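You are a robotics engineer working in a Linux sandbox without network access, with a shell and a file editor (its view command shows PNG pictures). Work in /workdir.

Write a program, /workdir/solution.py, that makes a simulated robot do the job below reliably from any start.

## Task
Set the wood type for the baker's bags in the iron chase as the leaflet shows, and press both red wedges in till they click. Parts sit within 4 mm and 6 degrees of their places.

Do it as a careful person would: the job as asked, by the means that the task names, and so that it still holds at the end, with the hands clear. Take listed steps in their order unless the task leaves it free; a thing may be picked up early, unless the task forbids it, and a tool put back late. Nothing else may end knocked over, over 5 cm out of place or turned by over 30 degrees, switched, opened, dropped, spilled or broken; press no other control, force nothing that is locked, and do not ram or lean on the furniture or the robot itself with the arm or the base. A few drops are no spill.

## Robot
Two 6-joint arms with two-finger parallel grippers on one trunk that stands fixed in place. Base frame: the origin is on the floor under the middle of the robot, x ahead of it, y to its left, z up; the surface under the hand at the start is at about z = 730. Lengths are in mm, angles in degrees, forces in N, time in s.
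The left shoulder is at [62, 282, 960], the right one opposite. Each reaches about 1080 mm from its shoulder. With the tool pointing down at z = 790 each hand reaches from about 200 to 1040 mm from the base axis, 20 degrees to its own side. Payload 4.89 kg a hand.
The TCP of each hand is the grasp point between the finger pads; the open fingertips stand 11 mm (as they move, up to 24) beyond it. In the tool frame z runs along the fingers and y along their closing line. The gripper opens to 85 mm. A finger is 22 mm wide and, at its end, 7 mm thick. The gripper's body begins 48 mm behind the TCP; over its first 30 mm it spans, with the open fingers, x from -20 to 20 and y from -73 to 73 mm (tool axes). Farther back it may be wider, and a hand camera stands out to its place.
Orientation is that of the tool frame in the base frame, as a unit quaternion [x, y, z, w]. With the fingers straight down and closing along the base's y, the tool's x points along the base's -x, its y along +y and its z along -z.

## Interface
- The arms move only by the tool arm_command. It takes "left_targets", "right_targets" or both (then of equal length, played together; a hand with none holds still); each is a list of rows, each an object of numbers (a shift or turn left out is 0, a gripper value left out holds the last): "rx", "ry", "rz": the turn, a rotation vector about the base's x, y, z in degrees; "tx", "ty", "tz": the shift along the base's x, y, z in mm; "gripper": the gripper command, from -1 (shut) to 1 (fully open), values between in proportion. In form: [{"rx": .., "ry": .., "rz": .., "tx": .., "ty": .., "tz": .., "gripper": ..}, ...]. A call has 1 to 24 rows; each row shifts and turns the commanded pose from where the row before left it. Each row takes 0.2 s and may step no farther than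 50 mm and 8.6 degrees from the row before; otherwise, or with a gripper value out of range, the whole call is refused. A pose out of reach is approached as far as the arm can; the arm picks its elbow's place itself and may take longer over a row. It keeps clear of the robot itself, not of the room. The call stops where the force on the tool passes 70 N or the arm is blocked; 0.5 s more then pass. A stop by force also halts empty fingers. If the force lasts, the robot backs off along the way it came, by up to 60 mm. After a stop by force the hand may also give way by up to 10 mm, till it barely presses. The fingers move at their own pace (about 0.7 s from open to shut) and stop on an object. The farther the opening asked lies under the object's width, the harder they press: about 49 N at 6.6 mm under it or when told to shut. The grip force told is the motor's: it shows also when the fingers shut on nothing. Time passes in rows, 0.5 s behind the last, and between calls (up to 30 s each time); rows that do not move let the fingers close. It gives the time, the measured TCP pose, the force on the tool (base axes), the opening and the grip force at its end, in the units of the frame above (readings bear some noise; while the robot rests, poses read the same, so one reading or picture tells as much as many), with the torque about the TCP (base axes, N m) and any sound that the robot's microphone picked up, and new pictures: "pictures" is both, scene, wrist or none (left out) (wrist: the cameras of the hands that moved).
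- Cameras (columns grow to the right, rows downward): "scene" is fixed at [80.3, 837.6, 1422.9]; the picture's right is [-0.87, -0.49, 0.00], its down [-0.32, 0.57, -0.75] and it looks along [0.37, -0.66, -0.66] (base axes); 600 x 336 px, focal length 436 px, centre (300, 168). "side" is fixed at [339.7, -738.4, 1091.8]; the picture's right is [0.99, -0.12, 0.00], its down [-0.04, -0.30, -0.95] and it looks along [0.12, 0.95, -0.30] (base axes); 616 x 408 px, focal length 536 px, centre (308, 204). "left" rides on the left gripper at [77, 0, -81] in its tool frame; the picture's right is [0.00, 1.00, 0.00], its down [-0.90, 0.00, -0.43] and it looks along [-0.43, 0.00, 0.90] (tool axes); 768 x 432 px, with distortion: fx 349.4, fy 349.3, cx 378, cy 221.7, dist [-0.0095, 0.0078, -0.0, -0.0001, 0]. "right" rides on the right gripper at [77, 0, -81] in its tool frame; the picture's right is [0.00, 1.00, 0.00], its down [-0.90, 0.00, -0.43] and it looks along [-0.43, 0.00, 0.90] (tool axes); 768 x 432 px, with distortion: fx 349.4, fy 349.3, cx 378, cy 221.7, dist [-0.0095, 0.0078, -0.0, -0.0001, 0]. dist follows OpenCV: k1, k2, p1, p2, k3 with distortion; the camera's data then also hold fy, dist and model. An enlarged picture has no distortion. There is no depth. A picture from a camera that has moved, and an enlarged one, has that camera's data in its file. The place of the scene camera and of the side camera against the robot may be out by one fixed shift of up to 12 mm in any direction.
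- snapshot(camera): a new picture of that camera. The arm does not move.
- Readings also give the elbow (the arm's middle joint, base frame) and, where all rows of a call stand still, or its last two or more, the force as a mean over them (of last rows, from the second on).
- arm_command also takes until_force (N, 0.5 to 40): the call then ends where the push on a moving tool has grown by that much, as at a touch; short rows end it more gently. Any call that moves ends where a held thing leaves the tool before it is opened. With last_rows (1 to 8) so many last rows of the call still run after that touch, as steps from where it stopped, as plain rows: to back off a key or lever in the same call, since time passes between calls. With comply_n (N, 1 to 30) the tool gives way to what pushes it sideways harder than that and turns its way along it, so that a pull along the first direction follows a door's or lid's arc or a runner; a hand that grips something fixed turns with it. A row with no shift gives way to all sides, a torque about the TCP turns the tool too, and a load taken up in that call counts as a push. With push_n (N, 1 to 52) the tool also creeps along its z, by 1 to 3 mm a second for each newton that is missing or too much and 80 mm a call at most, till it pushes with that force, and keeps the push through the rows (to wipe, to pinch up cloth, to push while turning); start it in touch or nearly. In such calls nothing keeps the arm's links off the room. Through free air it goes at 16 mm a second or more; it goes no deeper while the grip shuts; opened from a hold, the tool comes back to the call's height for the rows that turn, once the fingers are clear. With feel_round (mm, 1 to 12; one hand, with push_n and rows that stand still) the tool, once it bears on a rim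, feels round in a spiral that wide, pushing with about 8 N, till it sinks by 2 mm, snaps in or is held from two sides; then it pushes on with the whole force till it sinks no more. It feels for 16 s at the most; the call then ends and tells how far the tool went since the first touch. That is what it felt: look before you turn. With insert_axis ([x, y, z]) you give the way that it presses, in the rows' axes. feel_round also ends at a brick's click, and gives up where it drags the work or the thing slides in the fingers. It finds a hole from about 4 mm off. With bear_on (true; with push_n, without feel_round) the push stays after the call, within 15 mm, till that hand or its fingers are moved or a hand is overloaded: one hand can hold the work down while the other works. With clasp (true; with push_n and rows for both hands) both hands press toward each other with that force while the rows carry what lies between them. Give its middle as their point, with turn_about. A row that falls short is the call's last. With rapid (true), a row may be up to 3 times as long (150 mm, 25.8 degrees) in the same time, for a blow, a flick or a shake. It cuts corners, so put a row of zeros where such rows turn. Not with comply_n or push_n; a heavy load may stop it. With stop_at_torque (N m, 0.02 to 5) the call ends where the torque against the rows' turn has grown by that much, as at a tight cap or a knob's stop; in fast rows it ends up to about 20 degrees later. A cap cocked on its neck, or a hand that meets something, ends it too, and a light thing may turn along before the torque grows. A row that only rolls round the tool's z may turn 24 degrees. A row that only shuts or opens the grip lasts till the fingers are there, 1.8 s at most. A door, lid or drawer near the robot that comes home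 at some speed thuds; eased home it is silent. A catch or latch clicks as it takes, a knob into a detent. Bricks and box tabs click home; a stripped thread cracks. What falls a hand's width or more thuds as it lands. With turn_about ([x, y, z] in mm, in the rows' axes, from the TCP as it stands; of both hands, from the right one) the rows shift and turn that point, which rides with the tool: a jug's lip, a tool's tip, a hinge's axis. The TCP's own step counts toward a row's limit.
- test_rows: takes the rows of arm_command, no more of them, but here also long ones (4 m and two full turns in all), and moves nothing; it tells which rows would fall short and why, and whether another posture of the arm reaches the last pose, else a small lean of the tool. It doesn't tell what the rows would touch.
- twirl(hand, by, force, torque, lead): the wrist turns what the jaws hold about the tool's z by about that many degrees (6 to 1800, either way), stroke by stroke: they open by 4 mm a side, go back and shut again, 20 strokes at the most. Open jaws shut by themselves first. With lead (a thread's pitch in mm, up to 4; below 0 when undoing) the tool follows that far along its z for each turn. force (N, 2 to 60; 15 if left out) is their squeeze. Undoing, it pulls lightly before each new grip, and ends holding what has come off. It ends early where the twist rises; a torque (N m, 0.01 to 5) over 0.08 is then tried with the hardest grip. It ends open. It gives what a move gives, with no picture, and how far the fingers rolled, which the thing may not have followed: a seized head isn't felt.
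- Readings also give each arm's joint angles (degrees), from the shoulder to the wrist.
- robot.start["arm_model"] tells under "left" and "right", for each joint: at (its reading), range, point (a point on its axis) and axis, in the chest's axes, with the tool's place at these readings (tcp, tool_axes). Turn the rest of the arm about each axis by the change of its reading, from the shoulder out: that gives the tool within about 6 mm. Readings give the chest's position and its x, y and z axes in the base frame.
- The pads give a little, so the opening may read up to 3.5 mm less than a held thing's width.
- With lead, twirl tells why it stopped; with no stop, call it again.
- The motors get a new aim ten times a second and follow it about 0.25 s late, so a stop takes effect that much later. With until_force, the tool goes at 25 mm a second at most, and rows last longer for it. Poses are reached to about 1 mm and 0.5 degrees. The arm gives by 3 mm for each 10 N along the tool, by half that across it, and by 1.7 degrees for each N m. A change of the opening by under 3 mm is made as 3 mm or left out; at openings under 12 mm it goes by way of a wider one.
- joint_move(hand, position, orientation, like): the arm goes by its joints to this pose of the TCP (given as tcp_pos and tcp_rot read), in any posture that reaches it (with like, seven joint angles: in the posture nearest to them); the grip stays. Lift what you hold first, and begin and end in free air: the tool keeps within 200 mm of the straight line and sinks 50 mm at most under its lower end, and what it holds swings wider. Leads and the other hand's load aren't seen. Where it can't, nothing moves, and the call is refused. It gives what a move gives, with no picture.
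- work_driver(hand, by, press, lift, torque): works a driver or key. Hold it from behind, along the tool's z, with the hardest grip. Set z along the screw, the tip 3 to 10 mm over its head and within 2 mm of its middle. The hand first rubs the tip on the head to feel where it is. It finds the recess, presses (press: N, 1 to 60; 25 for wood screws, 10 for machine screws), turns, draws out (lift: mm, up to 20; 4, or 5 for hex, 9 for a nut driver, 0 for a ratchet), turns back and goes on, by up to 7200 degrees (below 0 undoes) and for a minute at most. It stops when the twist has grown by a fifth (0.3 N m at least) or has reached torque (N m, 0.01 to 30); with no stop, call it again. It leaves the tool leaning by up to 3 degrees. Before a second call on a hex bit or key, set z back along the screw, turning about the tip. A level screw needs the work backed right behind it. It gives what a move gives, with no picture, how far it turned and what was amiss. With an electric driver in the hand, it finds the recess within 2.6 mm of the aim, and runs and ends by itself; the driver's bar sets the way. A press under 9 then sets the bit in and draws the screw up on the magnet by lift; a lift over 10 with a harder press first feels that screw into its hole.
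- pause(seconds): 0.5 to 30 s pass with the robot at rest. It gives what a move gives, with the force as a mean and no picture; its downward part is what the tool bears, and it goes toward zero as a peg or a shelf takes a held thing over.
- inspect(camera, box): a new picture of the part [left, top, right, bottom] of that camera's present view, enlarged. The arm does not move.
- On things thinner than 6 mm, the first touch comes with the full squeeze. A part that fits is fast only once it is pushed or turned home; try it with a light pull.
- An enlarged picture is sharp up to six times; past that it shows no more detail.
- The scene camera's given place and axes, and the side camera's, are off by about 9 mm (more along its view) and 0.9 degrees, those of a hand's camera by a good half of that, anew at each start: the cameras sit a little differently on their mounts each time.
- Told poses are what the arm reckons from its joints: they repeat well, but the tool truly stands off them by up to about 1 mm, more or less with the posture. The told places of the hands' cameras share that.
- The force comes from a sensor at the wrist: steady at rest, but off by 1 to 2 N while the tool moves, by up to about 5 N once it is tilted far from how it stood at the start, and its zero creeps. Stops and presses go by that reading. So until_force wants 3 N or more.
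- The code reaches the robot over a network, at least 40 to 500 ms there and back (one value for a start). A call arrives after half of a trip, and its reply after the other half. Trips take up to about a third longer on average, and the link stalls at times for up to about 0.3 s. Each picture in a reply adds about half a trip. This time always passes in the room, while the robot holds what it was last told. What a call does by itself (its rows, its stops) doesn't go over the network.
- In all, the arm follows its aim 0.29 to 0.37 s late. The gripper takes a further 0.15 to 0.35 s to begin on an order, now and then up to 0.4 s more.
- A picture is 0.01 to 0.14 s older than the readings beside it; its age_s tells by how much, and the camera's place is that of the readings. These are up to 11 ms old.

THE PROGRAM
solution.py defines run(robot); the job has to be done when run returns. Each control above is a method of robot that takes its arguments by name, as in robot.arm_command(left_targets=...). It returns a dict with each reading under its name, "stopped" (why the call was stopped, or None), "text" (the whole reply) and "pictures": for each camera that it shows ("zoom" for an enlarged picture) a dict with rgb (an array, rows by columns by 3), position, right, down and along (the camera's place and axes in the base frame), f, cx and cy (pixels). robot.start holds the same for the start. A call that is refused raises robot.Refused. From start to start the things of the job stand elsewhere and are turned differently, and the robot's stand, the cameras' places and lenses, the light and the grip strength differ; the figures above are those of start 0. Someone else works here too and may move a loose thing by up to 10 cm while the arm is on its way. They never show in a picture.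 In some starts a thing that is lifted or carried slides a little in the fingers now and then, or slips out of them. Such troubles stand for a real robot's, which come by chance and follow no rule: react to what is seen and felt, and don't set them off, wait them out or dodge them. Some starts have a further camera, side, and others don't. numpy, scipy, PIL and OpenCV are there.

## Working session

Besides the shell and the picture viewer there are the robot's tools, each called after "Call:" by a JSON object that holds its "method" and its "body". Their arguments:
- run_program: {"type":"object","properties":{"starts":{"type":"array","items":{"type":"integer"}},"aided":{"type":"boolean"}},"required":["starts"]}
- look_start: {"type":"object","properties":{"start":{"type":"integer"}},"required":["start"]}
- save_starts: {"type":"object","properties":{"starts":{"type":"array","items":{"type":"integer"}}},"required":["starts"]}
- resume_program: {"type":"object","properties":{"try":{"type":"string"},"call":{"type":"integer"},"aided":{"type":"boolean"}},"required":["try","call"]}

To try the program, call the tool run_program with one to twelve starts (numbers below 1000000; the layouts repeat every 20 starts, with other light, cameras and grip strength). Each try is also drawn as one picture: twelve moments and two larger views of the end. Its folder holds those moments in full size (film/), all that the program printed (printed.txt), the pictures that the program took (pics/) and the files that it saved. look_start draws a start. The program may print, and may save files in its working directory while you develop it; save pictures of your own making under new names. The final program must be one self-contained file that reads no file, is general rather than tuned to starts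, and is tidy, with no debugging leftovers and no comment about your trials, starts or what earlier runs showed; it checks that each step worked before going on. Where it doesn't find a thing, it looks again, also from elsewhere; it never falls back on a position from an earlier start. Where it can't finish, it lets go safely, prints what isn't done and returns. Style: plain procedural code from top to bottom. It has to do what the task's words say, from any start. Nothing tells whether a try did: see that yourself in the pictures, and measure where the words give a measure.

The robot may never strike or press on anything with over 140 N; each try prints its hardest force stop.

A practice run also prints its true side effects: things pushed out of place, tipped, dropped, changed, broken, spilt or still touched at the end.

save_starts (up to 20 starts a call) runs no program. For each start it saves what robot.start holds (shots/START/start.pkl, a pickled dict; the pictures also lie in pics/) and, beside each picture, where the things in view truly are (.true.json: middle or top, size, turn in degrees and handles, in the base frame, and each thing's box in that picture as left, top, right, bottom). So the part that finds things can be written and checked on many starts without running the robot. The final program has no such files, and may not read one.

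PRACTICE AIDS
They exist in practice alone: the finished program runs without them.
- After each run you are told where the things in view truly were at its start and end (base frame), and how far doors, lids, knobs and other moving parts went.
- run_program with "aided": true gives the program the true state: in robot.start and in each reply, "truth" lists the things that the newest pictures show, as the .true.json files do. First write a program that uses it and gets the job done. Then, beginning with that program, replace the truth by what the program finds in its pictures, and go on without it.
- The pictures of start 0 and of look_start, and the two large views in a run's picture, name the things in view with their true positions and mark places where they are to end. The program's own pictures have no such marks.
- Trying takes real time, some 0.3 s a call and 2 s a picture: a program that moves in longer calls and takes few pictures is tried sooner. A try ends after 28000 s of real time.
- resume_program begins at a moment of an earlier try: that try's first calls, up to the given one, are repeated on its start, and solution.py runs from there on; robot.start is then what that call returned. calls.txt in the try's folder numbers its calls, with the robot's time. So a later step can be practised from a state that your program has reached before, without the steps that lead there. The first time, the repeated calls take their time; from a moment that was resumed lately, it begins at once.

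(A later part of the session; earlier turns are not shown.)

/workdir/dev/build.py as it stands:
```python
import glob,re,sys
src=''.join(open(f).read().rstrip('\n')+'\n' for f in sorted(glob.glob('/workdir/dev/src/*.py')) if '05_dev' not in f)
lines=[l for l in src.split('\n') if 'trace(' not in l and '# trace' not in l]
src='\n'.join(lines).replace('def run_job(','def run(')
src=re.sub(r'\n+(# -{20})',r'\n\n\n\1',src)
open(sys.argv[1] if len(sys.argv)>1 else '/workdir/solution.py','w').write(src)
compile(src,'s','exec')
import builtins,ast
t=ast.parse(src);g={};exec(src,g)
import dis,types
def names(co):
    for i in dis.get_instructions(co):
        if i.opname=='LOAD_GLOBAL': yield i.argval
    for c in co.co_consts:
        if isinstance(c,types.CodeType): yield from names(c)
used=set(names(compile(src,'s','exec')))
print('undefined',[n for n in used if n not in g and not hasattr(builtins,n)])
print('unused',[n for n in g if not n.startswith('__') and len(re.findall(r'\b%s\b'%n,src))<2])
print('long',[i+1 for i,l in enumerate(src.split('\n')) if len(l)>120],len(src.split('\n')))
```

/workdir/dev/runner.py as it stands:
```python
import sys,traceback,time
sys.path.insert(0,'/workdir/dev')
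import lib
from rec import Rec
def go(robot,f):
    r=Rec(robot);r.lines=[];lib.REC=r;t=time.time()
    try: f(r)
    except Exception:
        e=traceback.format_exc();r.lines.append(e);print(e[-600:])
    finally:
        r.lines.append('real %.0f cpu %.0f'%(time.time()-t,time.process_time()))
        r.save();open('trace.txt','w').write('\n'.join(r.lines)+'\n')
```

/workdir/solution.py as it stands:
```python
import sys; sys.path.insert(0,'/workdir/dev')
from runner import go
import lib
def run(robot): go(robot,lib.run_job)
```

```bash
cd /workdir && python dev/build.py && wc -l solution.py && python -m py_compile solution.py && cmp solution.py out/built.py; ls; ls out | head -50
```

```text
undefined []
unused ['run']
long [] 1843
1842 solution.py
__pycache__
dev
out
pics
runs
shots
solution.py
start0
a.png
b.png
built.py
c.png
e1.py
e2.py
e3.py
glare.py
pale.pkl
scene0.png
scene1.png
solution_018.py
solution_022.py
stub.py
t1.py
t10.py
t11.py
t12.py
t13.py
t14.py
t2.py
t20.py
t21.py
t22.py
t23.py
t24.py
t25.py
t26.py
t27.py
t28.py
t29.py
t3.py
t30.py
t31.py
t32.py
t33.py
t34.py
t35.py
t4.py
t5.py
t6.py
t7.py
t8.py
t9.py
```

```bash
cd /workdir && cat dev/build.py && sed -n 1,330p solution.py
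```

```text
import glob,re,sys
src=''.join(open(f).read().rstrip('\n')+'\n' for f in sorted(glob.glob('/workdir/dev/src/*.py')) if '05_dev' not in f)
lines=[l for l in src.split('\n') if 'trace(' not in l and '# trace' not in l]
src='\n'.join(lines).replace('def run_job(','def run(')
src=re.sub(r'\n+(# -{20})',r'\n\n\n\1',src)
open(sys.argv[1] if len(sys.argv)>1 else '/workdir/solution.py','w').write(src)
compile(src,'s','exec')
import builtins,ast
t=ast.parse(src);g={};exec(src,g)
import dis,types
def names(co):
    for i in dis.get_instructions(co):
        if i.opname=='LOAD_GLOBAL': yield i.argval
    for c in co.co_consts:
        if isinstance(c,types.CodeType): yield from names(c)
used=set(names(compile(src,'s','exec')))
print('undefined',[n for n in used if n not in g and not hasattr(builtins,n)])
print('unused',[n for n in g if not n.startswith('__') and len(re.findall(r'\b%s\b'%n,src))<2])
print('long',[i+1 for i,l in enumerate(src.split('\n')) if len(l)>120],len(src.split('\n')))
"""Sets FRESH BREAD in the iron chase as the leaflet shows, and locks it with the two wedges.

Lengths are in mm and angles in degrees; poses are 4 x 4 matrices.  The chase's frame has x along
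the lines of type, y away from the notches and z = 0 on its floor.  A part's frame has its origin
under the middle of the part and the chase's axes when it is set.
"""
import contextlib
import itertools

import cv2
import numpy as np
from numpy.linalg import inv, norm
from scipy.ndimage import gaussian_filter1d
from scipy.optimize import least_squares
from scipy.spatial import ConvexHull
from scipy.spatial.transform import Rotation


# ---------------------------------------------------------------- the things

WIDTHS = dict(F=25, R=28, E=25.5, S=27.5, H=30.5, B=26.5, A=28.5, D=28, N=30, P=26)
BLOCK_DEPTH, BLOCK_BODY, BLOCK_HEIGHT = 42, 20, 23
LINE_LENGTH, STRIP_SIDE = 136.5, 15
WEDGE_LENGTH, WEDGE_THICK, WEDGE_HEIGHT = 30, 13.5, 21.6
PLATE, WALL = 12, 13
OUTER_X, OUTER_Y = 82.1, 75.7
INNER_X, HEAD_Y, FOOT_Y = 69.6, 63.0, -54.3
NOTCH_X, NOTCH_HALF, NOTCH_Y = 35, 15.7, -66.2

# Usual colours of the top and of the side of each material.
COLOURS = dict(table=[(125, 150, 112), (125, 150, 112)], wood=[(205, 165, 105), (125, 100, 55)],
               ink=[(72, 70, 68), (48, 40, 28)], strip=[(150, 90, 68), (85, 52, 34)],
               wedge=[(170, 55, 48), (88, 30, 24)], iron=[(75, 76, 78), (34, 34, 34)],
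               plate=[(190, 190, 188), (150, 155, 148)], finger=[(40, 42, 40), (40, 42, 40)])
MATERIALS = list(COLOURS)


def name(kind):
    return f'letter {kind}' if kind in WIDTHS else kind


def pose(position=(0, 0, 0), axes='z', angles=0):
    T = np.eye(4)
    T[:3, :3] = Rotation.from_euler(axes, angles, degrees=True).as_matrix()
    T[:3, 3] = position
    return T


def offset(x):
    """The pose for a shift x[:3] and a rotation vector x[3:]."""
    T = pose(x[:3])
    T[:3, :3] = Rotation.from_rotvec(x[3:], degrees=True).as_matrix()
    return T


def difference(T):
    return np.r_[T[:3, 3], Rotation.from_matrix(T[:3, :3]).as_rotvec(degrees=True)]


def apply(T, points):
    return np.asarray(points, float) @ T[:3, :3].T + T[:3, 3]


def heading(direction):
    return np.degrees(np.arctan2(direction[1], direction[0]))


def wrap(angle, period=360):
    return (angle + period / 2) % period - period / 2


def unit(vectors):
    return vectors / np.maximum(norm(vectors, axis=-1, keepdims=True), 1e-9)


def box(xs, ys, zs):
    return np.array(list(itertools.product(xs, ys, zs)), float)


def make_model(solids, spacing=2.0, only_at_z=None):
    """A model from convex solids (material, corners): their planes, and points along their edges."""
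    planes, points, tangents = [], [], []
    for _, corners in solids:
        hull = ConvexHull(corners)
        faces = np.unique(hull.equations.round(5) + 0.0, axis=0)
        planes.append(faces)
        on = abs(corners @ faces[:, :3].T + faces[:, 3]) < 5e-3
        for i, j in itertools.combinations(hull.vertices, 2):
            a, b = corners[i], corners[j]
            length = norm(b - a)
            if (on[i] & on[j]).sum() < 2 or length < 3.5 or not (only_at_z is None or a[2] == b[2] == only_at_z):
                continue
            count = max(1, int(length / spacing))
            points += [a + (b - a) * (k + 1) / (count + 1) for k in range(count)]
            tangents += [(b - a) / length] * count
    most = max(map(len, planes))
    corners = np.vstack([corners for _, corners in solids])
    low, high = corners.min(0), corners.max(0)
    return dict(planes=np.array([np.vstack([p] + [p[:1]] * (most - len(p))) for p in planes]),
                materials=np.array([MATERIALS.index(material) for material, _ in solids]),
                solids=[corners for _, corners in solids], points=np.array(points), tangents=np.array(tangents),
                middle=(low + high) / 2, size=high - low, corners=box(*zip(low, high)), slack=0.6)


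def glyph(letter):
    """The mirrored letter as convex outlines, one for each stroke."""
    a, h, c, pen = WIDTHS[letter] / 2 - 4.85, 15.4, 4.5, 2.6
    stem, post = [(a, h), (a, -h)], [(-a, h), (-a, -h)]

    def bowl(top, bottom, x):
        return [(a, top), (x + c, top), (x, top - c), (x, bottom + c), (x + c, bottom), (a, bottom)]

    lines = dict(
        F=[stem, [(a, h), (-a, h)], [(a, 0), (-4.6, 0)]],
        E=[stem, [(a, h), (-a, h)], [(a, 0), (-4.6, 0)], [(a, -h), (-a, -h)]],
        R=[stem, bowl(h, -1, -a), [(-0.3, -1), (-a, -h)]],
        P=[stem, bowl(h, -2, -a)],
        B=[stem, bowl(h, 0.5, -7.6), bowl(0.5, -h, -a)],
        D=[stem, bowl(h, -h, -a)],
        H=[stem, post, [(a, 0), (-a, 0)]],
        N=[stem, post, [(a, h), (-a, -h)]],
        A=[[(a, -h), (a, h - c), (a - c, h), (c - a, h), (-a, h - c), (-a, -h)], [(a, -3.05), (-a, -3.05)]],
        S=[[(-a, h), (a - c, h), (a, h - c), (a, c), (a - c, 0), (c - a, 0), (-a, -c), (-a, c - h), (c - a, -h),
            (a, -h)]])[letter]
    square = pen * np.array([(1, 1), (1, -1), (-1, 1), (-1, -1)])
    octagon = np.vstack([square * (1, np.sqrt(2) - 1), square * (np.sqrt(2) - 1, 1)])
    strokes = []
    for line in lines:
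        for i, (p, q) in enumerate(zip(line, line[1:])):
            straight = p[0] == q[0] or p[1] == q[1]
            first = square if straight and i == 0 else octagon
            last = square if straight and i == len(line) - 2 else octagon
            outline = np.vstack([first + p, last + q])
            strokes.append(outline[ConvexHull(outline).vertices])
    return strokes


def block_model(letter):
    x, y = WIDTHS[letter] / 2, BLOCK_DEPTH / 2
    relief = [np.array([(*p, z) for p in stroke for z in (BLOCK_BODY, BLOCK_HEIGHT)]) for stroke in glyph(letter)]
    body = np.vstack([box((-x, x), (-y, y), (1, BLOCK_BODY)), box((1 - x, x - 1), (1 - y, y - 1), [0])])
    return make_model([('wood', body)] + [('ink', stroke) for stroke in relief])


def chase_model():
    z = (0, WALL)
    walls = [box((-OUTER_X, OUTER_X), (HEAD_Y, OUTER_Y), z), box((-OUTER_X, OUTER_X), (-OUTER_Y, NOTCH_Y), z),
             box((NOTCH_HALF - NOTCH_X, NOTCH_X - NOTCH_HALF), (-OUTER_Y, FOOT_Y), z)]
    for side in (-1, 1):
        walls += [box((side * INNER_X, side * OUTER_X), (-OUTER_Y, OUTER_Y), z),
                  box((side * (NOTCH_X + NOTCH_HALF), side * OUTER_X), (-OUTER_Y, FOOT_Y), z)]
    plate = box((-89.3, 89.3), (-83, 83), (-PLATE, 0))
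    return make_model([('plate', plate)] + [('iron', wall) for wall in walls], 3.0, WALL)


def strip_model():
    """The strip's edges are bevelled, so they show less sharply; this outline runs through the bevels."""
    x, y = LINE_LENGTH / 2, STRIP_SIDE / 2
    top, foot = box((0.45 - x, x - 0.45), (0.4 - y, y - 0.4), [STRIP_SIDE - 0.2]), box((-x, x), (-y, y), [0.5])
    return dict(make_model([('strip', np.vstack([top, foot]))], 1.5), slack=1.0)


def wedge_model():
    x, y = WEDGE_LENGTH / 2, WEDGE_THICK / 2
    body, nose = box((-x, x), (-y, y), (8, WEDGE_HEIGHT)), box((1 - x, x - 1), (-4.1, 4.1), [0])
    return make_model([('wedge', np.vstack([body, nose]))], 1.0)


def fingertip(opening):
    """How far the fingertips stand beyond the TCP."""
    return float(np.interp(opening, [0, 15, 22, 30, 42, 50, 60, 85], [23.8, 24.1, 24, 23.5, 22.1, 21, 18.8, 10.8]))


def fingers_model(opening):
    """Generous outlines of both fingers in the tool's frame, for what they hide."""
    tip, y = fingertip(opening), opening / 2
    solids = []
    for side in (-1, 1):
        solids.append(np.vstack([box((-12, 12), (side * (y - 0.5), side * (y + 9)), [tip + 1]),
                                 box((-16, 16), (side * (y - 0.5), side * (y + 24)), [tip - 40])]))
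        solids.append(box((-21, 21), (side * min(y, max(y / 2, 7)), side * (y + 45)), (tip - 90, tip - 36)))
    return make_model([('finger', corners) for corners in solids], 50)


MODELS = {letter: block_model(letter) for letter in WIDTHS}
MODELS.update(strip=strip_model(), wedge=wedge_model(), chase=chase_model())


def middle_of(kind, T):
    return apply(T, MODELS[kind]['middle'])


def extent(kind, direction):
    """The part's size along a direction of its own frame."""
    return float(np.ptp(MODELS[kind]['corners'] @ direction))


def resting_poses(kind):
    """The part on each of the faces that it can rest on, its middle over the origin, the right way up first."""
    turns = ((0, 0), (90, 0), (0, 90), (180, 0), (-90, 0), (0, -90))[:dict(strip=1, wedge=4).get(kind, 6)]
    return [pose((*-middle_of(kind, T)[:2], -apply(T, MODELS[kind]['corners'])[:, 2].min())) @ T
            for T in (pose(axes='xy', angles=turn) for turn in turns)]


def twins(kind, T):
    """The poses in which the part looks just as it does at T."""
    middle = MODELS[kind]['middle']
    yaws = (0, 180) if kind in ('S', 'H', 'N', 'strip', 'wedge') else (0,)
    rolls = (0, 90, 180, 270) if kind == 'strip' else (0,)
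    return [T @ pose(middle, 'xz', turn) @ pose(-middle) for turn in itertools.product(rolls, yaws)]


def moved_to(kind, T, xy, turn):
    """The pose T shifted so that the part's middle is at xy, and turned about the upright."""
    return pose((*xy, 0), 'z', turn) @ pose((*-middle_of(kind, T)[:2], 0)) @ T


def nearest_rest(kind, T):
    """The pose T tipped onto the face that is most nearly down."""
    up = max(np.vstack([T[:3, :3].T, -T[:3, :3].T]), key=lambda axis: axis[2])
    tip = unit(np.cross(up, (0, 0, 1))) * np.degrees(np.arccos(min(up[2], 1)))
    return offset(np.r_[middle_of(kind, T), tip]) @ pose(-middle_of(kind, T)) @ T


# ---------------------------------------------------------------- pictures

def shades(rgb):
    """Log brightness, redness and yellowness, which tell the materials apart in any light."""
    r, g, b = np.moveaxis(np.log(np.asarray(rgb, np.float32) + 12), -1, 0)
    return np.stack([(r + g + b) / 9, r - g, g - b], -1)


def hues(shade):
    """The index in HUES of each shade."""
    red, yellow = shade[..., 1], shade[..., 2]
    green, warm = (red < -0.06) & (yellow - red > 0.2), (red > 0.07) & (red + yellow > 0.3)
    return np.select([green, ~warm, yellow > red, red - yellow < 0.35], [0, 1, 2, 3], 4)


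HUES = ('table', 'grey', 'block', 'strip', 'wedge')
SHADES = shades([COLOURS[material] for material in MATERIALS])


def white_balance(picture):
    """Channel gains that give the table its usual colour."""
    rgb = picture['rgb'][::4, ::4].reshape(-1, 3).astype(np.float32)
    green = rgb[:, 1] - (rgb[:, 0] + rgb[:, 2]) / 2
    gains = np.divide(COLOURS['table'][0], np.median(rgb[green >= np.percentile(green, 60)], axis=0) + 1)
    return gains / gains[1]


def make_view(picture, mount, gains, tool, opening):
    """A picture with its camera's pose (`mount` leads from the TCP, in the camera's told axes, to the lens)."""
    told = tool.copy()
    told[:3, :3] = Rotation.from_matrix(np.column_stack([picture[k] for k in ('right', 'down', 'along')])).as_matrix()
    rgb = (picture['rgb'] * gains).astype(np.float32)
    return dict(rgb=rgb, shades=shades(cv2.GaussianBlur(rgb, (0, 0), 0.7)), told=told, pose=told @ mount,
                focal=np.array([picture['f'], picture.get('fy', picture['f'])]),
                centre=np.array([picture['cx'], picture['cy']]) - 0.5,
                dist=np.array(picture.get('dist', np.zeros(5)), float),
                tool=tool, fingers=(fingers_model(opening), tool))


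def to_pixels(view, points):
    """Pixels of points given in the camera's frame."""
    x, y = np.moveaxis(points[..., :2] / np.maximum(points[..., 2:], 1e-3), -1, 0)
    k1, k2, p1, p2, k3 = view['dist']
    r = np.minimum(x * x + y * y, 4)
    gain = 1 + r * (k1 + r * (k2 + r * k3))
    bent = np.stack([x * gain + 2 * p1 * x * y + p2 * (r + 2 * x * x),
                     y * gain + 2 * p2 * x * y + p1 * (r + 2 * y * y)], -1)
    return bent * view['focal'] + view['centre']


def project(view, points):
    return to_pixels(view, apply(inv(view['pose']), points))


def inside(view, uv, margin=3):
    height, width = view['rgb'].shape[:2]
    return ((uv >= margin) & (uv <= (width - 1 - margin, height - 1 - margin))).all(-1)


def sample(image, uv):
    return cv2.remap(image, uv.astype(np.float32), None, cv2.INTER_LINEAR, borderMode=cv2.BORDER_REPLICATE)


def cast(bodies, eye, rays):
    """For each ray: how far it gets, which body it meets (-1 for none), its material and the face's normal."""
    depth, body = np.full(len(rays), np.inf), np.full(len(rays), -1)
    material, facing = np.zeros(len(rays), int), np.tile([0.0, 0, 1], (len(rays), 1))
    for index, (model, T) in enumerate(bodies):
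        towards = apply(T, model['middle']) - eye
        near = np.flatnonzero(towards @ towards - (rays @ towards) ** 2 <= model['size'] @ model['size'] / 4)
        normals = model['planes'][..., :3]
        slope = np.tensordot(rays[near] @ T[:3, :3], normals, (1, 2)) + 1e-12
        t = -(normals @ apply(inv(T), eye) + model['planes'][..., 3]) / slope
        entering = np.where(slope < 0, t, -np.inf)
        first = entering.max(2)
        first[(first > np.where(slope > 0, t, np.inf).min(2)) | (first < 0)] = np.inf
        solid, hits = first.argmin(1), np.flatnonzero(first.min(1) < depth[near])
        solid, met = solid[hits], near[hits]
        depth[met], body[met], material[met] = first[hits, solid], index, model['materials'][solid]
        facing[met] = normals[solid, entering[hits, solid].argmax(1)] @ T[:3, :3].T
    return depth, body, material, facing


def surface(bodies, xy, floor):
    """The height of the uppermost of the bodies, or of the floor, at each of the points."""
    points = np.insert(np.reshape(xy, (-1, 2)).astype(float), 2, floor, axis=1)
    eye = points.mean(0) + (0, 0, 1e5)
    rays = unit(points - eye)
    return np.maximum(eye[2] + cast(bodies, eye, rays)[0] * rays[:, 2], floor).reshape(np.shape(xy)[:-1])


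def visible_edges(view, model, T, others=()):
    """The model's edge points that should show, their normals in the picture and the contrast across them.

    An edge is unsure, and may show with any contrast, at a crease, between warm colours or on the shiny plate.
    """
    eye = view['pose'][:3, 3]
    points = apply(T, model['points'])
    keep = inside(view, project(view, points), 5)
    points, tangents = points[keep], model['tangents'][keep] @ T[:3, :3].T
    distance = norm(points - eye, axis=1)
    across = unit(np.cross(tangents, points - eye))
    rays = unit(np.concatenate([points + across * step - eye for step in (-1.0, -0.1, 0.1, 1.0)]))
    depth, body, material, facing = (np.array(np.split(met, 4))
                                     for met in cast([(model, T), view['fingers'], *others], eye, rays))
    expected = SHADES[material, np.int32(facing[..., 2] < 0.75)]
```

Call:
{"method": "run_program", "body": {"starts": [3018,3034,3057,3060,3083,3108,3122,3144,3166,3187,3213,3230], "aided": false}}

```text
start 3018: the program ran to its end; ended at 1158 s after 429 calls; force stops 0; side effects: none; picture: runs/025_start3018/film.png
truly, at the start (base frame, mm): iron chase middle [551.0, 9.0, 742.0], turned 178.0 degrees; letter f block middle [378.0, 93.0, 742.0], turned 37.0 degrees; letter r block middle [781.0, 121.0, 742.0], turned -157.0 degrees; letter e block middle [431.0, -246.0, 742.0], turned -49.0 degrees; letter s block middle [558.0, -266.0, 742.0], turned 120.0 degrees; letter h block middle [683.0, -200.0, 742.0], turned 130.0 degrees; spacer strip middle [625.0, 284.0, 737.0], turned -178.0 degrees; letter b block middle [699.0, 418.0, 742.0], turned -25.0 degrees; letter r block middle [741.0, -73.0, 742.0], turned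 32.0 degrees; letter e block middle [718.0, 113.0, 742.0], turned -22.0 degrees; letter a block middle [613.0, -410.0, 742.0], turned -123.0 degrees; letter d block middle [570.0, 194.0, 742.0], turned -158.0 degrees; spacer strip middle [696.0, -303.0, 737.0], turned 23.0 degrees; locking wedge middle [408.0, 358.0, 737.0], turned 135.0 degrees; locking wedge middle [762.0, -155.0, 737.0], turned -43.0 degrees; letter n block middle [618.0, -155.0, 742.0], turned -88.0 degrees
truly, at the end (base frame, mm): iron chase middle [551.0, 9.0, 742.0], turned 178.0 degrees; letter f block middle [493.0, -31.0, 754.0], turned 178.0 degrees; letter r block middle [523.0, 25.0, 754.0], turned 178.0 degrees; letter e block middle [550.0, 24.0, 754.0], turned 178.0 degrees; letter s block middle [572.0, -34.0, 754.0], turned -2.0 degrees; letter h block middle [601.0, -35.0, 754.0], turned -2.0 degrees; spacer strip middle [550.0, -5.0, 749.0], turned 178.0 degrees; letter b block middle [496.0, 26.0, 754.0], turned 178.0 degrees; letter r block middle [519.0, -32.0, 754.0], turned 178.0 degrees; letter e block middle [546.0, -33.0, 754.0], turned 178.0 degrees; letter a block middle [576.0, 23.0, 754.0], turned 178.0 degrees; letter d block middle [605.0, 21.0, 754.0], turned 178.0 degrees; spacer strip middle [553.0, 52.0, 749.0], turned 178.0 degrees; locking wedge middle [589.0, 66.0, 753.0], turned 178.0 degrees; locking wedge middle [519.0, 69.0, 753.0], turned 178.0 degrees; letter p block middle [540.0, -155.0, 742.0], turned -94.0 degrees
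Trying again: the letter R slipped out of the fingers.
Trying again: the letter E is no longer where it was.
FRESH BREAD is set, and both wedges have clicked in.

start 3034: the program ran to its end; ended at 961 s after 391 calls; force stops 0; side effects: none; picture: runs/025_start3034/film.png
truly, at the start (base frame, mm): iron chase middle [466.0, 0.0, 742.0], turned -95.0 degrees; letter f block middle [465.0, 182.0, 742.0], turned 52.0 degrees; letter r block middle [396.0, 342.0, 742.0], turned -19.0 degrees; letter e block middle [663.0, 24.0, 742.0], turned -8.0 degrees; letter s block middle [410.0, -372.0, 742.0], turned 62.0 degrees; letter h block middle [688.0, -256.0, 742.0], turned -39.0 degrees; spacer strip middle [538.0, 344.0, 737.0], turned 104.0 degrees; letter b block middle [616.0, 111.0, 742.0], turned -155.0 degrees; letter r block middle [723.0, 68.0, 742.0], turned -126.0 degrees; letter e block middle [590.0, -96.0, 742.0], turned -4.0 degrees; letter a block middle [394.0, -228.0, 742.0], turned 19.0 degrees; letter d block middle [387.0, 154.0, 742.0], turned 21.0 degrees; spacer strip middle [588.0, -510.0, 737.0], turned -85.0 degrees; locking wedge middle [673.0, 216.0, 737.0], turned -8.0 degrees; locking wedge middle [632.0, -222.0, 737.0], turned 104.0 degrees; printed bag stack middle [865.0, -410.0, 740.0], turned -94.0 degrees
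truly, at the end (base frame, mm): iron chase middle [466.0, 0.0, 742.0], turned -95.0 degrees; letter f block middle [503.0, -60.0, 754.0], turned -95.0 degrees; letter r block middle [448.0, -28.0, 754.0], turned -95.0 degrees; letter e block middle [451.0, -1.0, 754.0], turned -95.0 degrees; letter s block middle [509.0, 19.0, 754.0], turned -95.0 degrees; letter h block middle [512.0, 48.0, 754.0], turned -95.0 degrees; spacer strip middle [479.0, -2.0, 749.0], turned 85.0 degrees; letter b block middle [446.0, -55.0, 754.0], turned -95.0 degrees; letter r block middle [505.0, -34.0, 754.0], turned -95.0 degrees; letter e block middle [507.0, -7.0, 754.0], turned -95.0 degrees; letter a block middle [453.0, 26.0, 754.0], turned -95.0 degrees; letter d block middle [455.0, 54.0, 754.0], turned -95.0 degrees; spacer strip middle [422.0, 4.0, 749.0], turned -95.0 degrees; locking wedge middle [410.0, 40.0, 753.0], turned 85.0 degrees; locking wedge middle [404.0, -30.0, 753.0], turned 85.0 degrees; letter p block middle [490.0, -205.0, 742.0], turned -94.0 degrees
FRESH BREAD is set, and both wedges have clicked in.

start 3057: the program ran to its end; ended at 995 s after 413 calls; force stops 0; side effects: none; picture: runs/025_start3057/film.png
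truly, at the start (base frame, mm): iron chase middle [655.0, -66.0, 742.0], turned 5.0 degrees; letter f block middle [550.0, 331.0, 742.0], turned -114.0 degrees; letter r block middle [635.0, 162.0, 742.0], turned 172.0 degrees; letter e block middle [536.0, -287.0, 742.0], turned -42.0 degrees; letter s block middle [414.0, -261.0, 742.0], turned -123.0 degrees; letter h block middle [322.0, -363.0, 742.0], turned 40.0 degrees; spacer strip middle [677.0, 324.0, 737.0], turned 141.0 degrees; letter b block middle [690.0, 69.0, 742.0], turned 166.0 degrees; letter r block middle [547.0, 74.0, 742.0], turned 130.0 degrees; letter e block middle [500.0, -115.0, 742.0], turned 23.0 degrees; letter a block middle [636.0, -219.0, 742.0], turned -63.0 degrees; letter d block middle [461.0, 308.0, 742.0], turned -13.0 degrees; spacer strip middle [515.0, -539.0, 737.0], turned 114.0 degrees; locking wedge middle [397.0, 36.0, 737.0], turned -50.0 degrees; locking wedge middle [669.0, -492.0, 737.0], turned 32.0 degrees; printed bag stack middle [865.0, -410.0, 740.0], turned -94.0 degrees
truly, at the end (base frame, mm): iron chase middle [655.0, -66.0, 742.0], turned 5.0 degrees; letter f block middle [708.0, -19.0, 754.0], turned 5.0 degrees; letter r block middle [685.0, -78.0, 754.0], turned 5.0 degrees; letter e block middle [658.0, -81.0, 754.0], turned 5.0 degrees; letter s block middle [628.0, -26.0, 754.0], turned -175.0 degrees; letter h block middle [600.0, -29.0, 754.0], turned -175.0 degrees; spacer strip middle [653.0, -53.0, 749.0], turned 5.0 degrees; letter b block middle [712.0, -76.0, 754.0], turned 5.0 degrees; letter r block middle [681.0, -21.0, 754.0], turned 5.0 degrees; letter e block middle [655.0, -24.0, 754.0], turned 5.0 degrees; letter a block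 middle [632.0, -83.0, 754.0], turned 5.0 degrees; letter d block middle [603.0, -86.0, 754.0], turned 5.0 degrees; spacer strip middle [659.0, -110.0, 749.0], turned 5.0 degrees; locking wedge middle [695.0, -121.0, 753.0], turned -175.0 degrees; locking wedge middle [626.0, -128.0, 753.0], turned -175.0 degrees; letter p block middle [490.0, -205.0, 742.0], turned -94.0 degrees
Trying again: the letter B is no longer where it was.
FRESH BREAD is set, and both wedges have clicked in.

start 3060: the program ran to its end; ended at 1009 s after 403 calls; force stops 0; side effects: none; picture: runs/025_start3060/film.png
truly, at the start (base frame, mm): iron chase middle [554.0, 118.0, 742.0], turned -80.0 degrees; letter f block middle [616.0, 384.0, 742.0], turned -174.0 degrees; letter r block middle [710.0, 300.0, 742.0], turned -124.0 degrees; letter e block middle [439.0, -213.0, 742.0], turned -74.0 degrees; letter s block middle [663.0, -121.0, 742.0], turned -90.0 degrees; letter h block middle [610.0, -263.0, 742.0], turned 135.0 degrees; spacer strip middle [504.0, 312.0, 737.0], turned 150.0 degrees; letter b block middle [671.0, 525.0, 742.0], turned 8.0 degrees; letter r block middle [461.0, 415.0, 742.0], turned 122.0 degrees; letter e block middle [698.0, 144.0, 742.0], turned -174.0 degrees; letter a block middle [582.0, -120.0, 742.0], turned 48.0 degrees; letter d block middle [550.0, 597.0, 742.0], turned -127.0 degrees; spacer strip middle [323.0, -142.0, 737.0], turned 91.0 degrees; locking wedge middle [595.0, 455.0, 737.0], turned 33.0 degrees; locking wedge middle [687.0, 86.0, 737.0], turned 140.0 degrees; letter n block middle [568.0, -55.0, 742.0], turned -88.0 degrees
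truly, at the end (base frame, mm): iron chase middle [554.0, 118.0, 742.0], turned -80.0 degrees; letter f block middle [606.0, 70.0, 754.0], turned -80.0 degrees; letter r block middle [601.0, 95.0, 754.0], turned -80.0 degrees; letter e block middle [596.0, 122.0, 754.0], turned -80.0 degrees; letter s block middle [591.0, 148.0, 754.0], turned -80.0 degrees; letter h block middle [586.0, 176.0, 754.0], turned 100.0 degrees; spacer strip middle [511.0, 110.0, 749.0], turned -80.0 degrees; letter b block middle [549.0, 60.0, 754.0], turned -80.0 degrees; letter r block middle [545.0, 87.0, 754.0], turned -80.0 degrees; letter e block middle [540.0, 113.0, 754.0], turned -80.0 degrees; letter a block middle [535.0, 139.0, 754.0], turned -80.0 degrees; letter d block middle [530.0, 167.0, 754.0], turned -80.0 degrees; spacer strip middle [567.0, 120.0, 749.0], turned 100.0 degrees; locking wedge middle [490.0, 142.0, 753.0], turned -79.0 degrees; locking wedge middle [503.0, 73.0, 753.0], turned 100.0 degrees
Trying again: the letter F slipped out of the fingers.
Trying again: the letter R slipped out of the fingers.
FRESH BREAD is set, and both wedges have clicked in.

start 3083: the program ran to its end; ended at 1034 s after 405 calls; force stops 0; side effects: none; picture: runs/025_start3083/film.png
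truly, at the start (base frame, mm): iron chase middle [772.0, 39.0, 742.0], turned 107.0 degrees; letter f block middle [528.0, 12.0, 742.0], turned -24.0 degrees; letter r block middle [728.0, 257.0, 742.0], turned 41.0 degrees; letter e block middle [800.0, -237.0, 742.0], turned -17.0 degrees; letter s block middle [659.0, -259.0, 742.0], turned -132.0 degrees; letter h block middle [734.0, -129.0, 742.0], turned 89.0 degrees; spacer strip middle [486.0, 291.0, 737.0], turned -135.0 degrees; letter b block middle [602.0, 180.0, 742.0], turned -78.0 degrees; letter r block middle [682.0, 351.0, 742.0], turned 51.0 degrees; letter e block middle [734.0, 184.0, 742.0], turned 109.0 degrees; letter a block middle [649.0, -164.0, 742.0], turned -75.0 degrees; letter d block middle [618.0, 83.0, 742.0], turned 79.0 degrees; spacer strip middle [696.0, -388.0, 737.0], turned 177.0 degrees; locking wedge middle [694.0, 419.0, 737.0], turned 7.0 degrees; locking wedge middle [604.0, -52.0, 737.0], turned 18.0 degrees; letter p block middle [590.0, -105.0, 742.0], turned -94.0 degrees
truly, at the end (base frame, mm): iron chase middle [772.0, 39.0, 742.0], turned 107.0 degrees; letter f block middle [715.0, 81.0, 754.0], turned 107.0 degrees; letter r block middle [723.0, 56.0, 754.0], turned 107.0 degrees; letter e block middle [785.0, 45.0, 754.0], turned 107.0 degrees; letter s block middle [738.0, 5.0, 754.0], turned -73.0 degrees; letter h block middle [747.0, -23.0, 754.0], turned -73.0 degrees; spacer strip middle [759.0, 36.0, 749.0], turned 107.0 degrees; letter b block middle [770.0, 97.0, 754.0], turned 107.0 degrees; letter r block middle [778.0, 71.0, 754.0], turned 107.0 degrees; letter e block middle [731.0, 30.0, 754.0], turned 107.0 degrees; letter a block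 middle [793.0, 20.0, 754.0], turned 107.0 degrees; letter d block middle [802.0, -7.0, 754.0], turned 107.0 degrees; spacer strip middle [814.0, 51.0, 749.0], turned -73.0 degrees; locking wedge middle [838.0, 23.0, 753.0], turned -73.0 degrees; locking wedge middle [818.0, 90.0, 753.0], turned -73.0 degrees
Trying again: the strip is no longer where it was.
FRESH BREAD is set, and both wedges have clicked in.

start 3108: the program ran to its end; ended at 963 s after 414 calls; force stops 0; side effects: none; picture: runs/025_start3108/film.png
truly, at the start (base frame, mm): iron chase middle [673.0, 49.0, 742.0], turned 81.0 degrees; letter f block middle [815.0, 97.0, 742.0], turned -37.0 degrees; letter r block middle [752.0, 248.0, 742.0], turned 37.0 degrees; letter e block middle [590.0, -172.0, 742.0], turned 127.0 degrees; letter s block middle [652.0, -264.0, 742.0], turned 126.0 degrees; letter h block middle [563.0, -342.0, 742.0], turned 117.0 degrees; spacer strip middle [501.0, 116.0, 737.0], turned -118.0 degrees; letter b block middle [739.0, 406.0, 742.0], turned -10.0 degrees; letter r block middle [839.0, 168.0, 742.0], turned 107.0 degrees; letter e block middle [549.0, 401.0, 742.0], turned -154.0 degrees; letter a block middle [815.0, -32.0, 742.0], turned 23.0 degrees; letter d block middle [629.0, 366.0, 742.0], turned -138.0 degrees; spacer strip middle [749.0, -251.0, 737.0], turned 64.0 degrees; locking wedge middle [656.0, 212.0, 737.0], turned -85.0 degrees; locking wedge middle [771.0, -139.0, 737.0], turned 147.0 degrees; letter n block middle [668.0, -105.0, 742.0], turned -88.0 degrees
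truly, at the end (base frame, mm): iron chase middle [673.0, 49.0, 742.0], turned 81.0 degrees; letter f block middle [641.0, 111.0, 754.0], turned 81.0 degrees; letter r block middle [637.0, 85.0, 754.0], turned 81.0 degrees; letter e block middle [633.0, 59.0, 754.0], turned 81.0 degrees; letter s block middle [628.0, 33.0, 754.0], turned -99.0 degrees; letter h block middle [624.0, 4.0, 754.0], turned -99.0 degrees; spacer strip middle [660.0, 51.0, 749.0], turned 81.0 degrees; letter b block middle [697.0, 101.0, 754.0], turned 81.0 degrees; letter r block middle [693.0, 75.0, 754.0], turned 81.0 degrees; letter e block middle [688.0, 48.0, 754.0], turned 81.0 degrees; letter a block middle [684.0, 22.0, 754.0], turned 81.0 degrees; letter d block middle [679.0, -6.0, 754.0], turned 81.0 degrees; spacer strip middle [717.0, 41.0, 749.0], turned 81.0 degrees; locking wedge middle [737.0, 73.0, 753.0], turned 81.0 degrees; locking wedge middle [726.0, 4.0, 753.0], turned 81.0 degrees
Trying again: the letter S slipped out of the fingers.
FRESH BREAD is set, and both wedges have clicked in.

start 3122: the program ran to its end; ended at 959 s after 397 calls; force stops 0; side effects: none; picture: runs/025_start3122/film.png
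truly, at the start (base frame, mm): iron chase middle [727.0, 97.0, 742.0], turned -179.0 degrees; letter f block middle [515.0, 360.0, 742.0], turned -141.0 degrees; letter r block middle [679.0, 231.0, 742.0], turned -20.0 degrees; letter e block middle [746.0, -203.0, 742.0], turned -80.0 degrees; letter s block middle [491.0, -135.0, 742.0], turned -128.0 degrees; letter h block middle [778.0, -277.0, 742.0], turned -9.0 degrees; spacer strip middle [722.0, 484.0, 737.0], turned 48.0 degrees; letter b block middle [570.0, 46.0, 742.0], turned 18.0 degrees; letter r block middle [730.0, 295.0, 742.0], turned -105.0 degrees; letter e block middle [882.0, 124.0, 742.0], turned 73.0 degrees; letter a block middle [558.0, -37.0, 742.0], turned 143.0 degrees; letter d block middle [758.0, 388.0, 742.0], turned 75.0 degrees; spacer strip middle [741.0, -125.0, 737.0], turned 164.0 degrees; locking wedge middle [790.0, 249.0, 737.0], turned 49.0 degrees; locking wedge middle [611.0, -117.0, 737.0], turned 79.0 degrees; letter p block middle [640.0, -55.0, 742.0], turned -94.0 degrees
truly, at the end (base frame, mm): iron chase middle [727.0, 97.0, 742.0], turned -179.0 degrees; letter f block middle [671.0, 54.0, 754.0], turned -179.0 degrees; letter r block middle [697.0, 54.0, 754.0], turned -179.0 degrees; letter e block middle [724.0, 55.0, 754.0], turned -179.0 degrees; letter s block middle [750.0, 56.0, 754.0], turned 1.0 degrees; letter h block middle [779.0, 56.0, 754.0], turned -179.0 degrees; spacer strip middle [726.0, 141.0, 749.0], turned -178.0 degrees; letter b block middle [670.0, 110.0, 754.0], turned -179.0 degrees; letter r block middle [698.0, 111.0, 754.0], turned -179.0 degrees; letter e block middle [724.0, 112.0, 754.0], turned -179.0 degrees; letter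 a block middle [751.0, 112.0, 754.0], turned -179.0 degrees; letter d block middle [779.0, 113.0, 754.0], turned -179.0 degrees; spacer strip middle [726.0, 83.0, 749.0], turned -179.0 degrees; locking wedge middle [760.0, 157.0, 753.0], turned -179.0 degrees; locking wedge middle [690.0, 155.0, 753.0], turned 1.0 degrees
FRESH BREAD is set, and both wedges have clicked in.

start 3144: the program ran to its end; ended at 978 s after 410 calls; force stops 0; side effects: none; picture: runs/025_start3144/film.png
truly, at the start (base frame, mm): iron chase middle [730.0, -69.0, 742.0], turned 90.0 degrees; letter f block middle [553.0, 143.0, 742.0], turned -66.0 degrees; letter r block middle [631.0, 299.0, 742.0], turned -50.0 degrees; letter e block middle [764.0, -465.0, 742.0], turned -30.0 degrees; letter s block middle [904.0, -140.0, 742.0], turned -83.0 degrees; letter h block middle [502.0, -189.0, 742.0], turned 24.0 degrees; spacer strip middle [768.0, 134.0, 737.0], turned -82.0 degrees; letter b block middle [828.0, 79.0, 742.0], turned 47.0 degrees; letter r block middle [698.0, 299.0, 742.0], turned 33.0 degrees; letter e block middle [714.0, 168.0, 742.0], turned 170.0 degrees; letter a block middle [779.0, -359.0, 742.0], turned 63.0 degrees; letter d block middle [587.0, -92.0, 742.0], turned -19.0 degrees; spacer strip middle [752.0, -290.0, 737.0], turned 21.0 degrees; locking wedge middle [566.0, 66.0, 737.0], turned -103.0 degrees; locking wedge middle [579.0, -157.0, 737.0], turned -94.0 degrees; letter p block middle [640.0, -205.0, 742.0], turned -94.0 degrees
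truly, at the end (base frame, mm): iron chase middle [730.0, -69.0, 742.0], turned 90.0 degrees; letter f block middle [688.0, -12.0, 754.0], turned 90.0 degrees; letter r block middle [688.0, -38.0, 754.0], turned 90.0 degrees; letter e block middle [745.0, -67.0, 754.0], turned 90.0 degrees; letter s block middle [688.0, -91.0, 754.0], turned 90.0 degrees; letter h block middle [687.0, -120.0, 754.0], turned 90.0 degrees; spacer strip middle [716.0, -69.0, 749.0], turned -90.0 degrees; letter b block middle [745.0, -13.0, 754.0], turned 90.0 degrees; letter r block middle [745.0, -40.0, 754.0], turned 90.0 degrees; letter e block middle [688.0, -65.0, 754.0], turned 90.0 degrees; letter a block middle [744.0, -94.0, 754.0], turned 90.0 degrees; letter d block middle [744.0, -122.0, 754.0], turned 90.0 degrees; spacer strip middle [774.0, -70.0, 749.0], turned 89.0 degrees; locking wedge middle [789.0, -34.0, 753.0], turned -90.0 degrees; locking wedge middle [788.0, -104.0, 753.0], turned 90.0 degrees; letter p block middle [640.0, -205.0, 742.0], turned -94.0 degrees
FRESH BREAD is set, and both wedges have clicked in.

start 3166: the program ran to its end; ended at 1032 s after 392 calls; force stops 0; side effects: none; picture: runs/025_start3166/film.png
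truly, at the start (base frame, mm): iron chase middle [707.0, -106.0, 742.0], turned -161.0 degrees; letter f block middle [563.0, -53.0, 742.0], turned -179.0 degrees; letter r block middle [565.0, 269.0, 742.0], turned -114.0 degrees; letter e block middle [556.0, -133.0, 742.0], turned -25.0 degrees; letter s block middle [523.0, -477.0, 742.0], turned 87.0 degrees; letter h block middle [675.0, -522.0, 742.0], turned 31.0 degrees; spacer strip middle [729.0, 206.0, 737.0], turned -6.0 degrees; letter b block middle [507.0, 81.0, 742.0], turned 12.0 degrees; letter r block middle [601.0, 175.0, 742.0], turned 105.0 degrees; letter e block middle [447.0, 255.0, 742.0], turned 73.0 degrees; letter a block middle [755.0, -335.0, 742.0], turned 90.0 degrees; letter d block middle [602.0, 95.0, 742.0], turned 178.0 degrees; spacer strip middle [617.0, -406.0, 737.0], turned 162.0 degrees; locking wedge middle [709.0, 288.0, 737.0], turned -42.0 degrees; locking wedge middle [438.0, -240.0, 737.0], turned 54.0 degrees; letter p block middle [540.0, -255.0, 742.0], turned -94.0 degrees
truly, at the end (base frame, mm): iron chase middle [707.0, -106.0, 742.0], turned -161.0 degrees; letter f block middle [667.0, -164.0, 754.0], turned -161.0 degrees; letter r block middle [674.0, -101.0, 754.0], turned -161.0 degrees; letter e block middle [717.0, -147.0, 754.0], turned -161.0 degrees; letter s block middle [742.0, -138.0, 754.0], turned 19.0 degrees; letter h block middle [769.0, -128.0, 754.0], turned -161.0 degrees; spacer strip middle [711.0, -119.0, 749.0], turned 19.0 degrees; letter b block middle [649.0, -110.0, 754.0], turned -161.0 degrees; letter r block middle [692.0, -155.0, 754.0], turned -161.0 degrees; letter e block middle [700.0, -92.0, 754.0], turned -161.0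 degrees; letter a block middle [725.0, -84.0, 754.0], turned -161.0 degrees; letter d block middle [752.0, -74.0, 754.0], turned -161.0 degrees; spacer strip middle [693.0, -64.0, 749.0], turned -160.0 degrees; locking wedge middle [720.0, -39.0, 753.0], turned 19.0 degrees; locking wedge middle [654.0, -62.0, 753.0], turned 19.0 degrees; letter p block middle [540.0, -255.0, 742.0], turned -94.0 degrees
Trying again: the letter R is no longer where it was.
FRESH BREAD is set, and both wedges have clicked in.

start 3187: the program ran to its end; ended at 1108 s after 387 calls; force stops 0; side effects: none; picture: runs/025_start3187/film.png
truly, at the start (base frame, mm): iron chase middle [587.0, 21.0, 742.0], turned 10.0 degrees; letter f block middle [652.0, 194.0, 742.0], turned -14.0 degrees; letter r block middle [800.0, 191.0, 742.0], turned 46.0 degrees; letter e block middle [647.0, -388.0, 742.0], turned 151.0 degrees; letter s block middle [507.0, -259.0, 742.0], turned -29.0 degrees; letter h block middle [816.0, -221.0, 742.0], turned 126.0 degrees; spacer strip middle [635.0, 320.0, 737.0], turned 2.0 degrees; letter b block middle [817.0, 26.0, 742.0], turned 154.0 degrees; letter r block middle [774.0, -61.0, 742.0], turned -42.0 degrees; letter e block middle [708.0, 418.0, 742.0], turned -139.0 degrees; letter a block middle [764.0, -301.0, 742.0], turned -178.0 degrees; letter d block middle [736.0, 60.0, 742.0], turned -124.0 degrees; spacer strip middle [710.0, -265.0, 737.0], turned -90.0 degrees; locking wedge middle [756.0, 318.0, 737.0], turned 178.0 degrees; locking wedge middle [559.0, -247.0, 737.0], turned -90.0 degrees; letter p block middle [590.0, -155.0, 742.0], turned -94.0 degrees
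truly, at the end (base frame, mm): iron chase middle [587.0, 21.0, 742.0], turned 10.0 degrees; letter f block middle [636.0, 72.0, 754.0], turned 10.0 degrees; letter r block middle [618.0, 11.0, 754.0], turned 10.0 degrees; letter e block middle [584.0, 63.0, 754.0], turned 10.0 degrees; letter s block middle [558.0, 59.0, 754.0], turned 10.0 degrees; letter h block middle [529.0, 54.0, 754.0], turned -170.0 degrees; spacer strip middle [594.0, -22.0, 749.0], turned 10.0 degrees; letter b block middle [645.0, 16.0, 754.0], turned 10.0 degrees; letter r block middle [610.0, 68.0, 754.0], turned 10.0 degrees; letter e block middle [592.0, 7.0, 754.0], turned 10.0 degrees; letter a block middle [565.0, 2.0, 754.0], turned 10.0 degrees; letter d block middle [538.0, -2.0, 754.0], turned 10.0 degrees; spacer strip middle [585.0, 35.0, 749.0], turned 10.0 degrees; locking wedge middle [563.0, -43.0, 753.0], turned -170.0 degrees; locking wedge middle [632.0, -31.0, 753.0], turned -171.0 degrees; letter p block middle [590.0, -155.0, 742.0], turned -94.0 degrees
Trying again: the letter R is no longer where it was.
FRESH BREAD is set, and both wedges have clicked in.

start 3213: the program ran to its end; ended at 932 s after 374 calls; force stops 0; side effects: none; picture: runs/025_start3213/film.png
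truly, at the start (base frame, mm): iron chase middle [581.0, 21.0, 742.0], turned 92.0 degrees; letter f block middle [876.0, 142.0, 742.0], turned 170.0 degrees; letter r block middle [450.0, 136.0, 742.0], turned 140.0 degrees; letter e block middle [555.0, -233.0, 742.0], turned -151.0 degrees; letter s block middle [786.0, -57.0, 742.0], turned -128.0 degrees; letter h block middle [867.0, -50.0, 742.0], turned 92.0 degrees; spacer strip middle [761.0, 360.0, 737.0], turned 68.0 degrees; letter b block middle [792.0, 156.0, 742.0], turned 108.0 degrees; letter r block middle [563.0, 158.0, 742.0], turned -51.0 degrees; letter e block middle [755.0, 91.0, 742.0], turned 160.0 degrees; letter a block middle [795.0, 26.0, 742.0], turned 138.0 degrees; letter d block middle [563.0, 246.0, 742.0], turned -140.0 degrees; spacer strip middle [696.0, -281.0, 737.0], turned 98.0 degrees; locking wedge middle [537.0, 328.0, 737.0], turned -49.0 degrees; locking wedge middle [729.0, -446.0, 737.0], turned 141.0 degrees; letter p block middle [640.0, -105.0, 742.0], turned -94.0 degrees
truly, at the end (base frame, mm): iron chase middle [581.0, 21.0, 742.0], turned 92.0 degrees; letter f block middle [537.0, 76.0, 754.0], turned 92.0 degrees; letter r block middle [538.0, 50.0, 754.0], turned 92.0 degrees; letter e block middle [539.0, 23.0, 754.0], turned 92.0 degrees; letter s block middle [540.0, -3.0, 754.0], turned -88.0 degrees; letter h block middle [541.0, -32.0, 754.0], turned 92.0 degrees; spacer strip middle [624.0, 22.0, 749.0], turned 92.0 degrees; letter b block middle [594.0, 77.0, 754.0], turned 92.0 degrees; letter r block middle [595.0, 50.0, 754.0], turned 92.0 degrees; letter e block middle [596.0, 23.0, 754.0], turned 92.0 degrees; letter a block middle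 [597.0, -3.0, 754.0], turned 92.0 degrees; letter d block middle [598.0, -32.0, 754.0], turned 92.0 degrees; spacer strip middle [567.0, 21.0, 749.0], turned 92.0 degrees; locking wedge middle [638.0, 58.0, 753.0], turned -88.0 degrees; locking wedge middle [641.0, -12.0, 753.0], turned 92.0 degrees
FRESH BREAD is set, and both wedges have clicked in.

start 3230: the program ran to its end; ended at 987 s after 401 calls; force stops 0; side effects: none; picture: runs/025_start3230/film.png
truly, at the start (base frame, mm): iron chase middle [687.0, -136.0, 742.0], turned -178.0 degrees; letter f block middle [522.0, 155.0, 742.0], turned 121.0 degrees; letter r block middle [374.0, 281.0, 742.0], turned 126.0 degrees; letter e block middle [487.0, -431.0, 742.0], turned 176.0 degrees; letter s block middle [441.0, -202.0, 742.0], turned 12.0 degrees; letter h block middle [395.0, -394.0, 742.0], turned -120.0 degrees; spacer strip middle [693.0, 71.0, 737.0], turned -154.0 degrees; letter b block middle [530.0, 226.0, 742.0], turned 163.0 degrees; letter r block middle [483.0, -93.0, 742.0], turned 30.0 degrees; letter e block middle [426.0, 73.0, 742.0], turned 31.0 degrees; letter a block middle [600.0, -572.0, 742.0], turned 67.0 degrees; letter d block middle [584.0, -6.0, 742.0], turned -30.0 degrees; spacer strip middle [543.0, -419.0, 737.0], turned -76.0 degrees; locking wedge middle [539.0, 56.0, 737.0], turned 128.0 degrees; locking wedge middle [602.0, -345.0, 737.0], turned 81.0 degrees; letter n block middle [568.0, -255.0, 742.0], turned -88.0 degrees
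truly, at the end (base frame, mm): iron chase middle [687.0, -136.0, 742.0], turned -178.0 degrees; letter f block middle [632.0, -180.0, 754.0], turned -178.0 degrees; letter r block middle [658.0, -179.0, 754.0], turned -178.0 degrees; letter e block middle [684.0, -121.0, 754.0], turned -178.0 degrees; letter s block middle [711.0, -177.0, 754.0], turned -178.0 degrees; letter h block middle [740.0, -176.0, 754.0], turned 2.0 degrees; spacer strip middle [687.0, -150.0, 749.0], turned -178.0 degrees; letter b block middle [630.0, -124.0, 754.0], turned -178.0 degrees; letter r block middle [657.0, -122.0, 754.0], turned -178.0 degrees; letter e block middle [685.0, -178.0, 754.0], turned -178.0 degrees; letter a block middle [711.0, -120.0, 754.0], turned -178.0 degrees; letter d block middle [739.0, -119.0, 754.0], turned -178.0 degrees; spacer strip middle [685.0, -92.0, 749.0], turned -177.0 degrees; locking wedge middle [650.0, -79.0, 753.0], turned 2.0 degrees; locking wedge middle [720.0, -76.0, 753.0], turned -178.0 degrees; letter p block middle [490.0, -255.0, 742.0], turned -94.0 degrees
Trying again: the letter R is no longer where it was.
FRESH BREAD is set, and both wedges have clicked in.
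```

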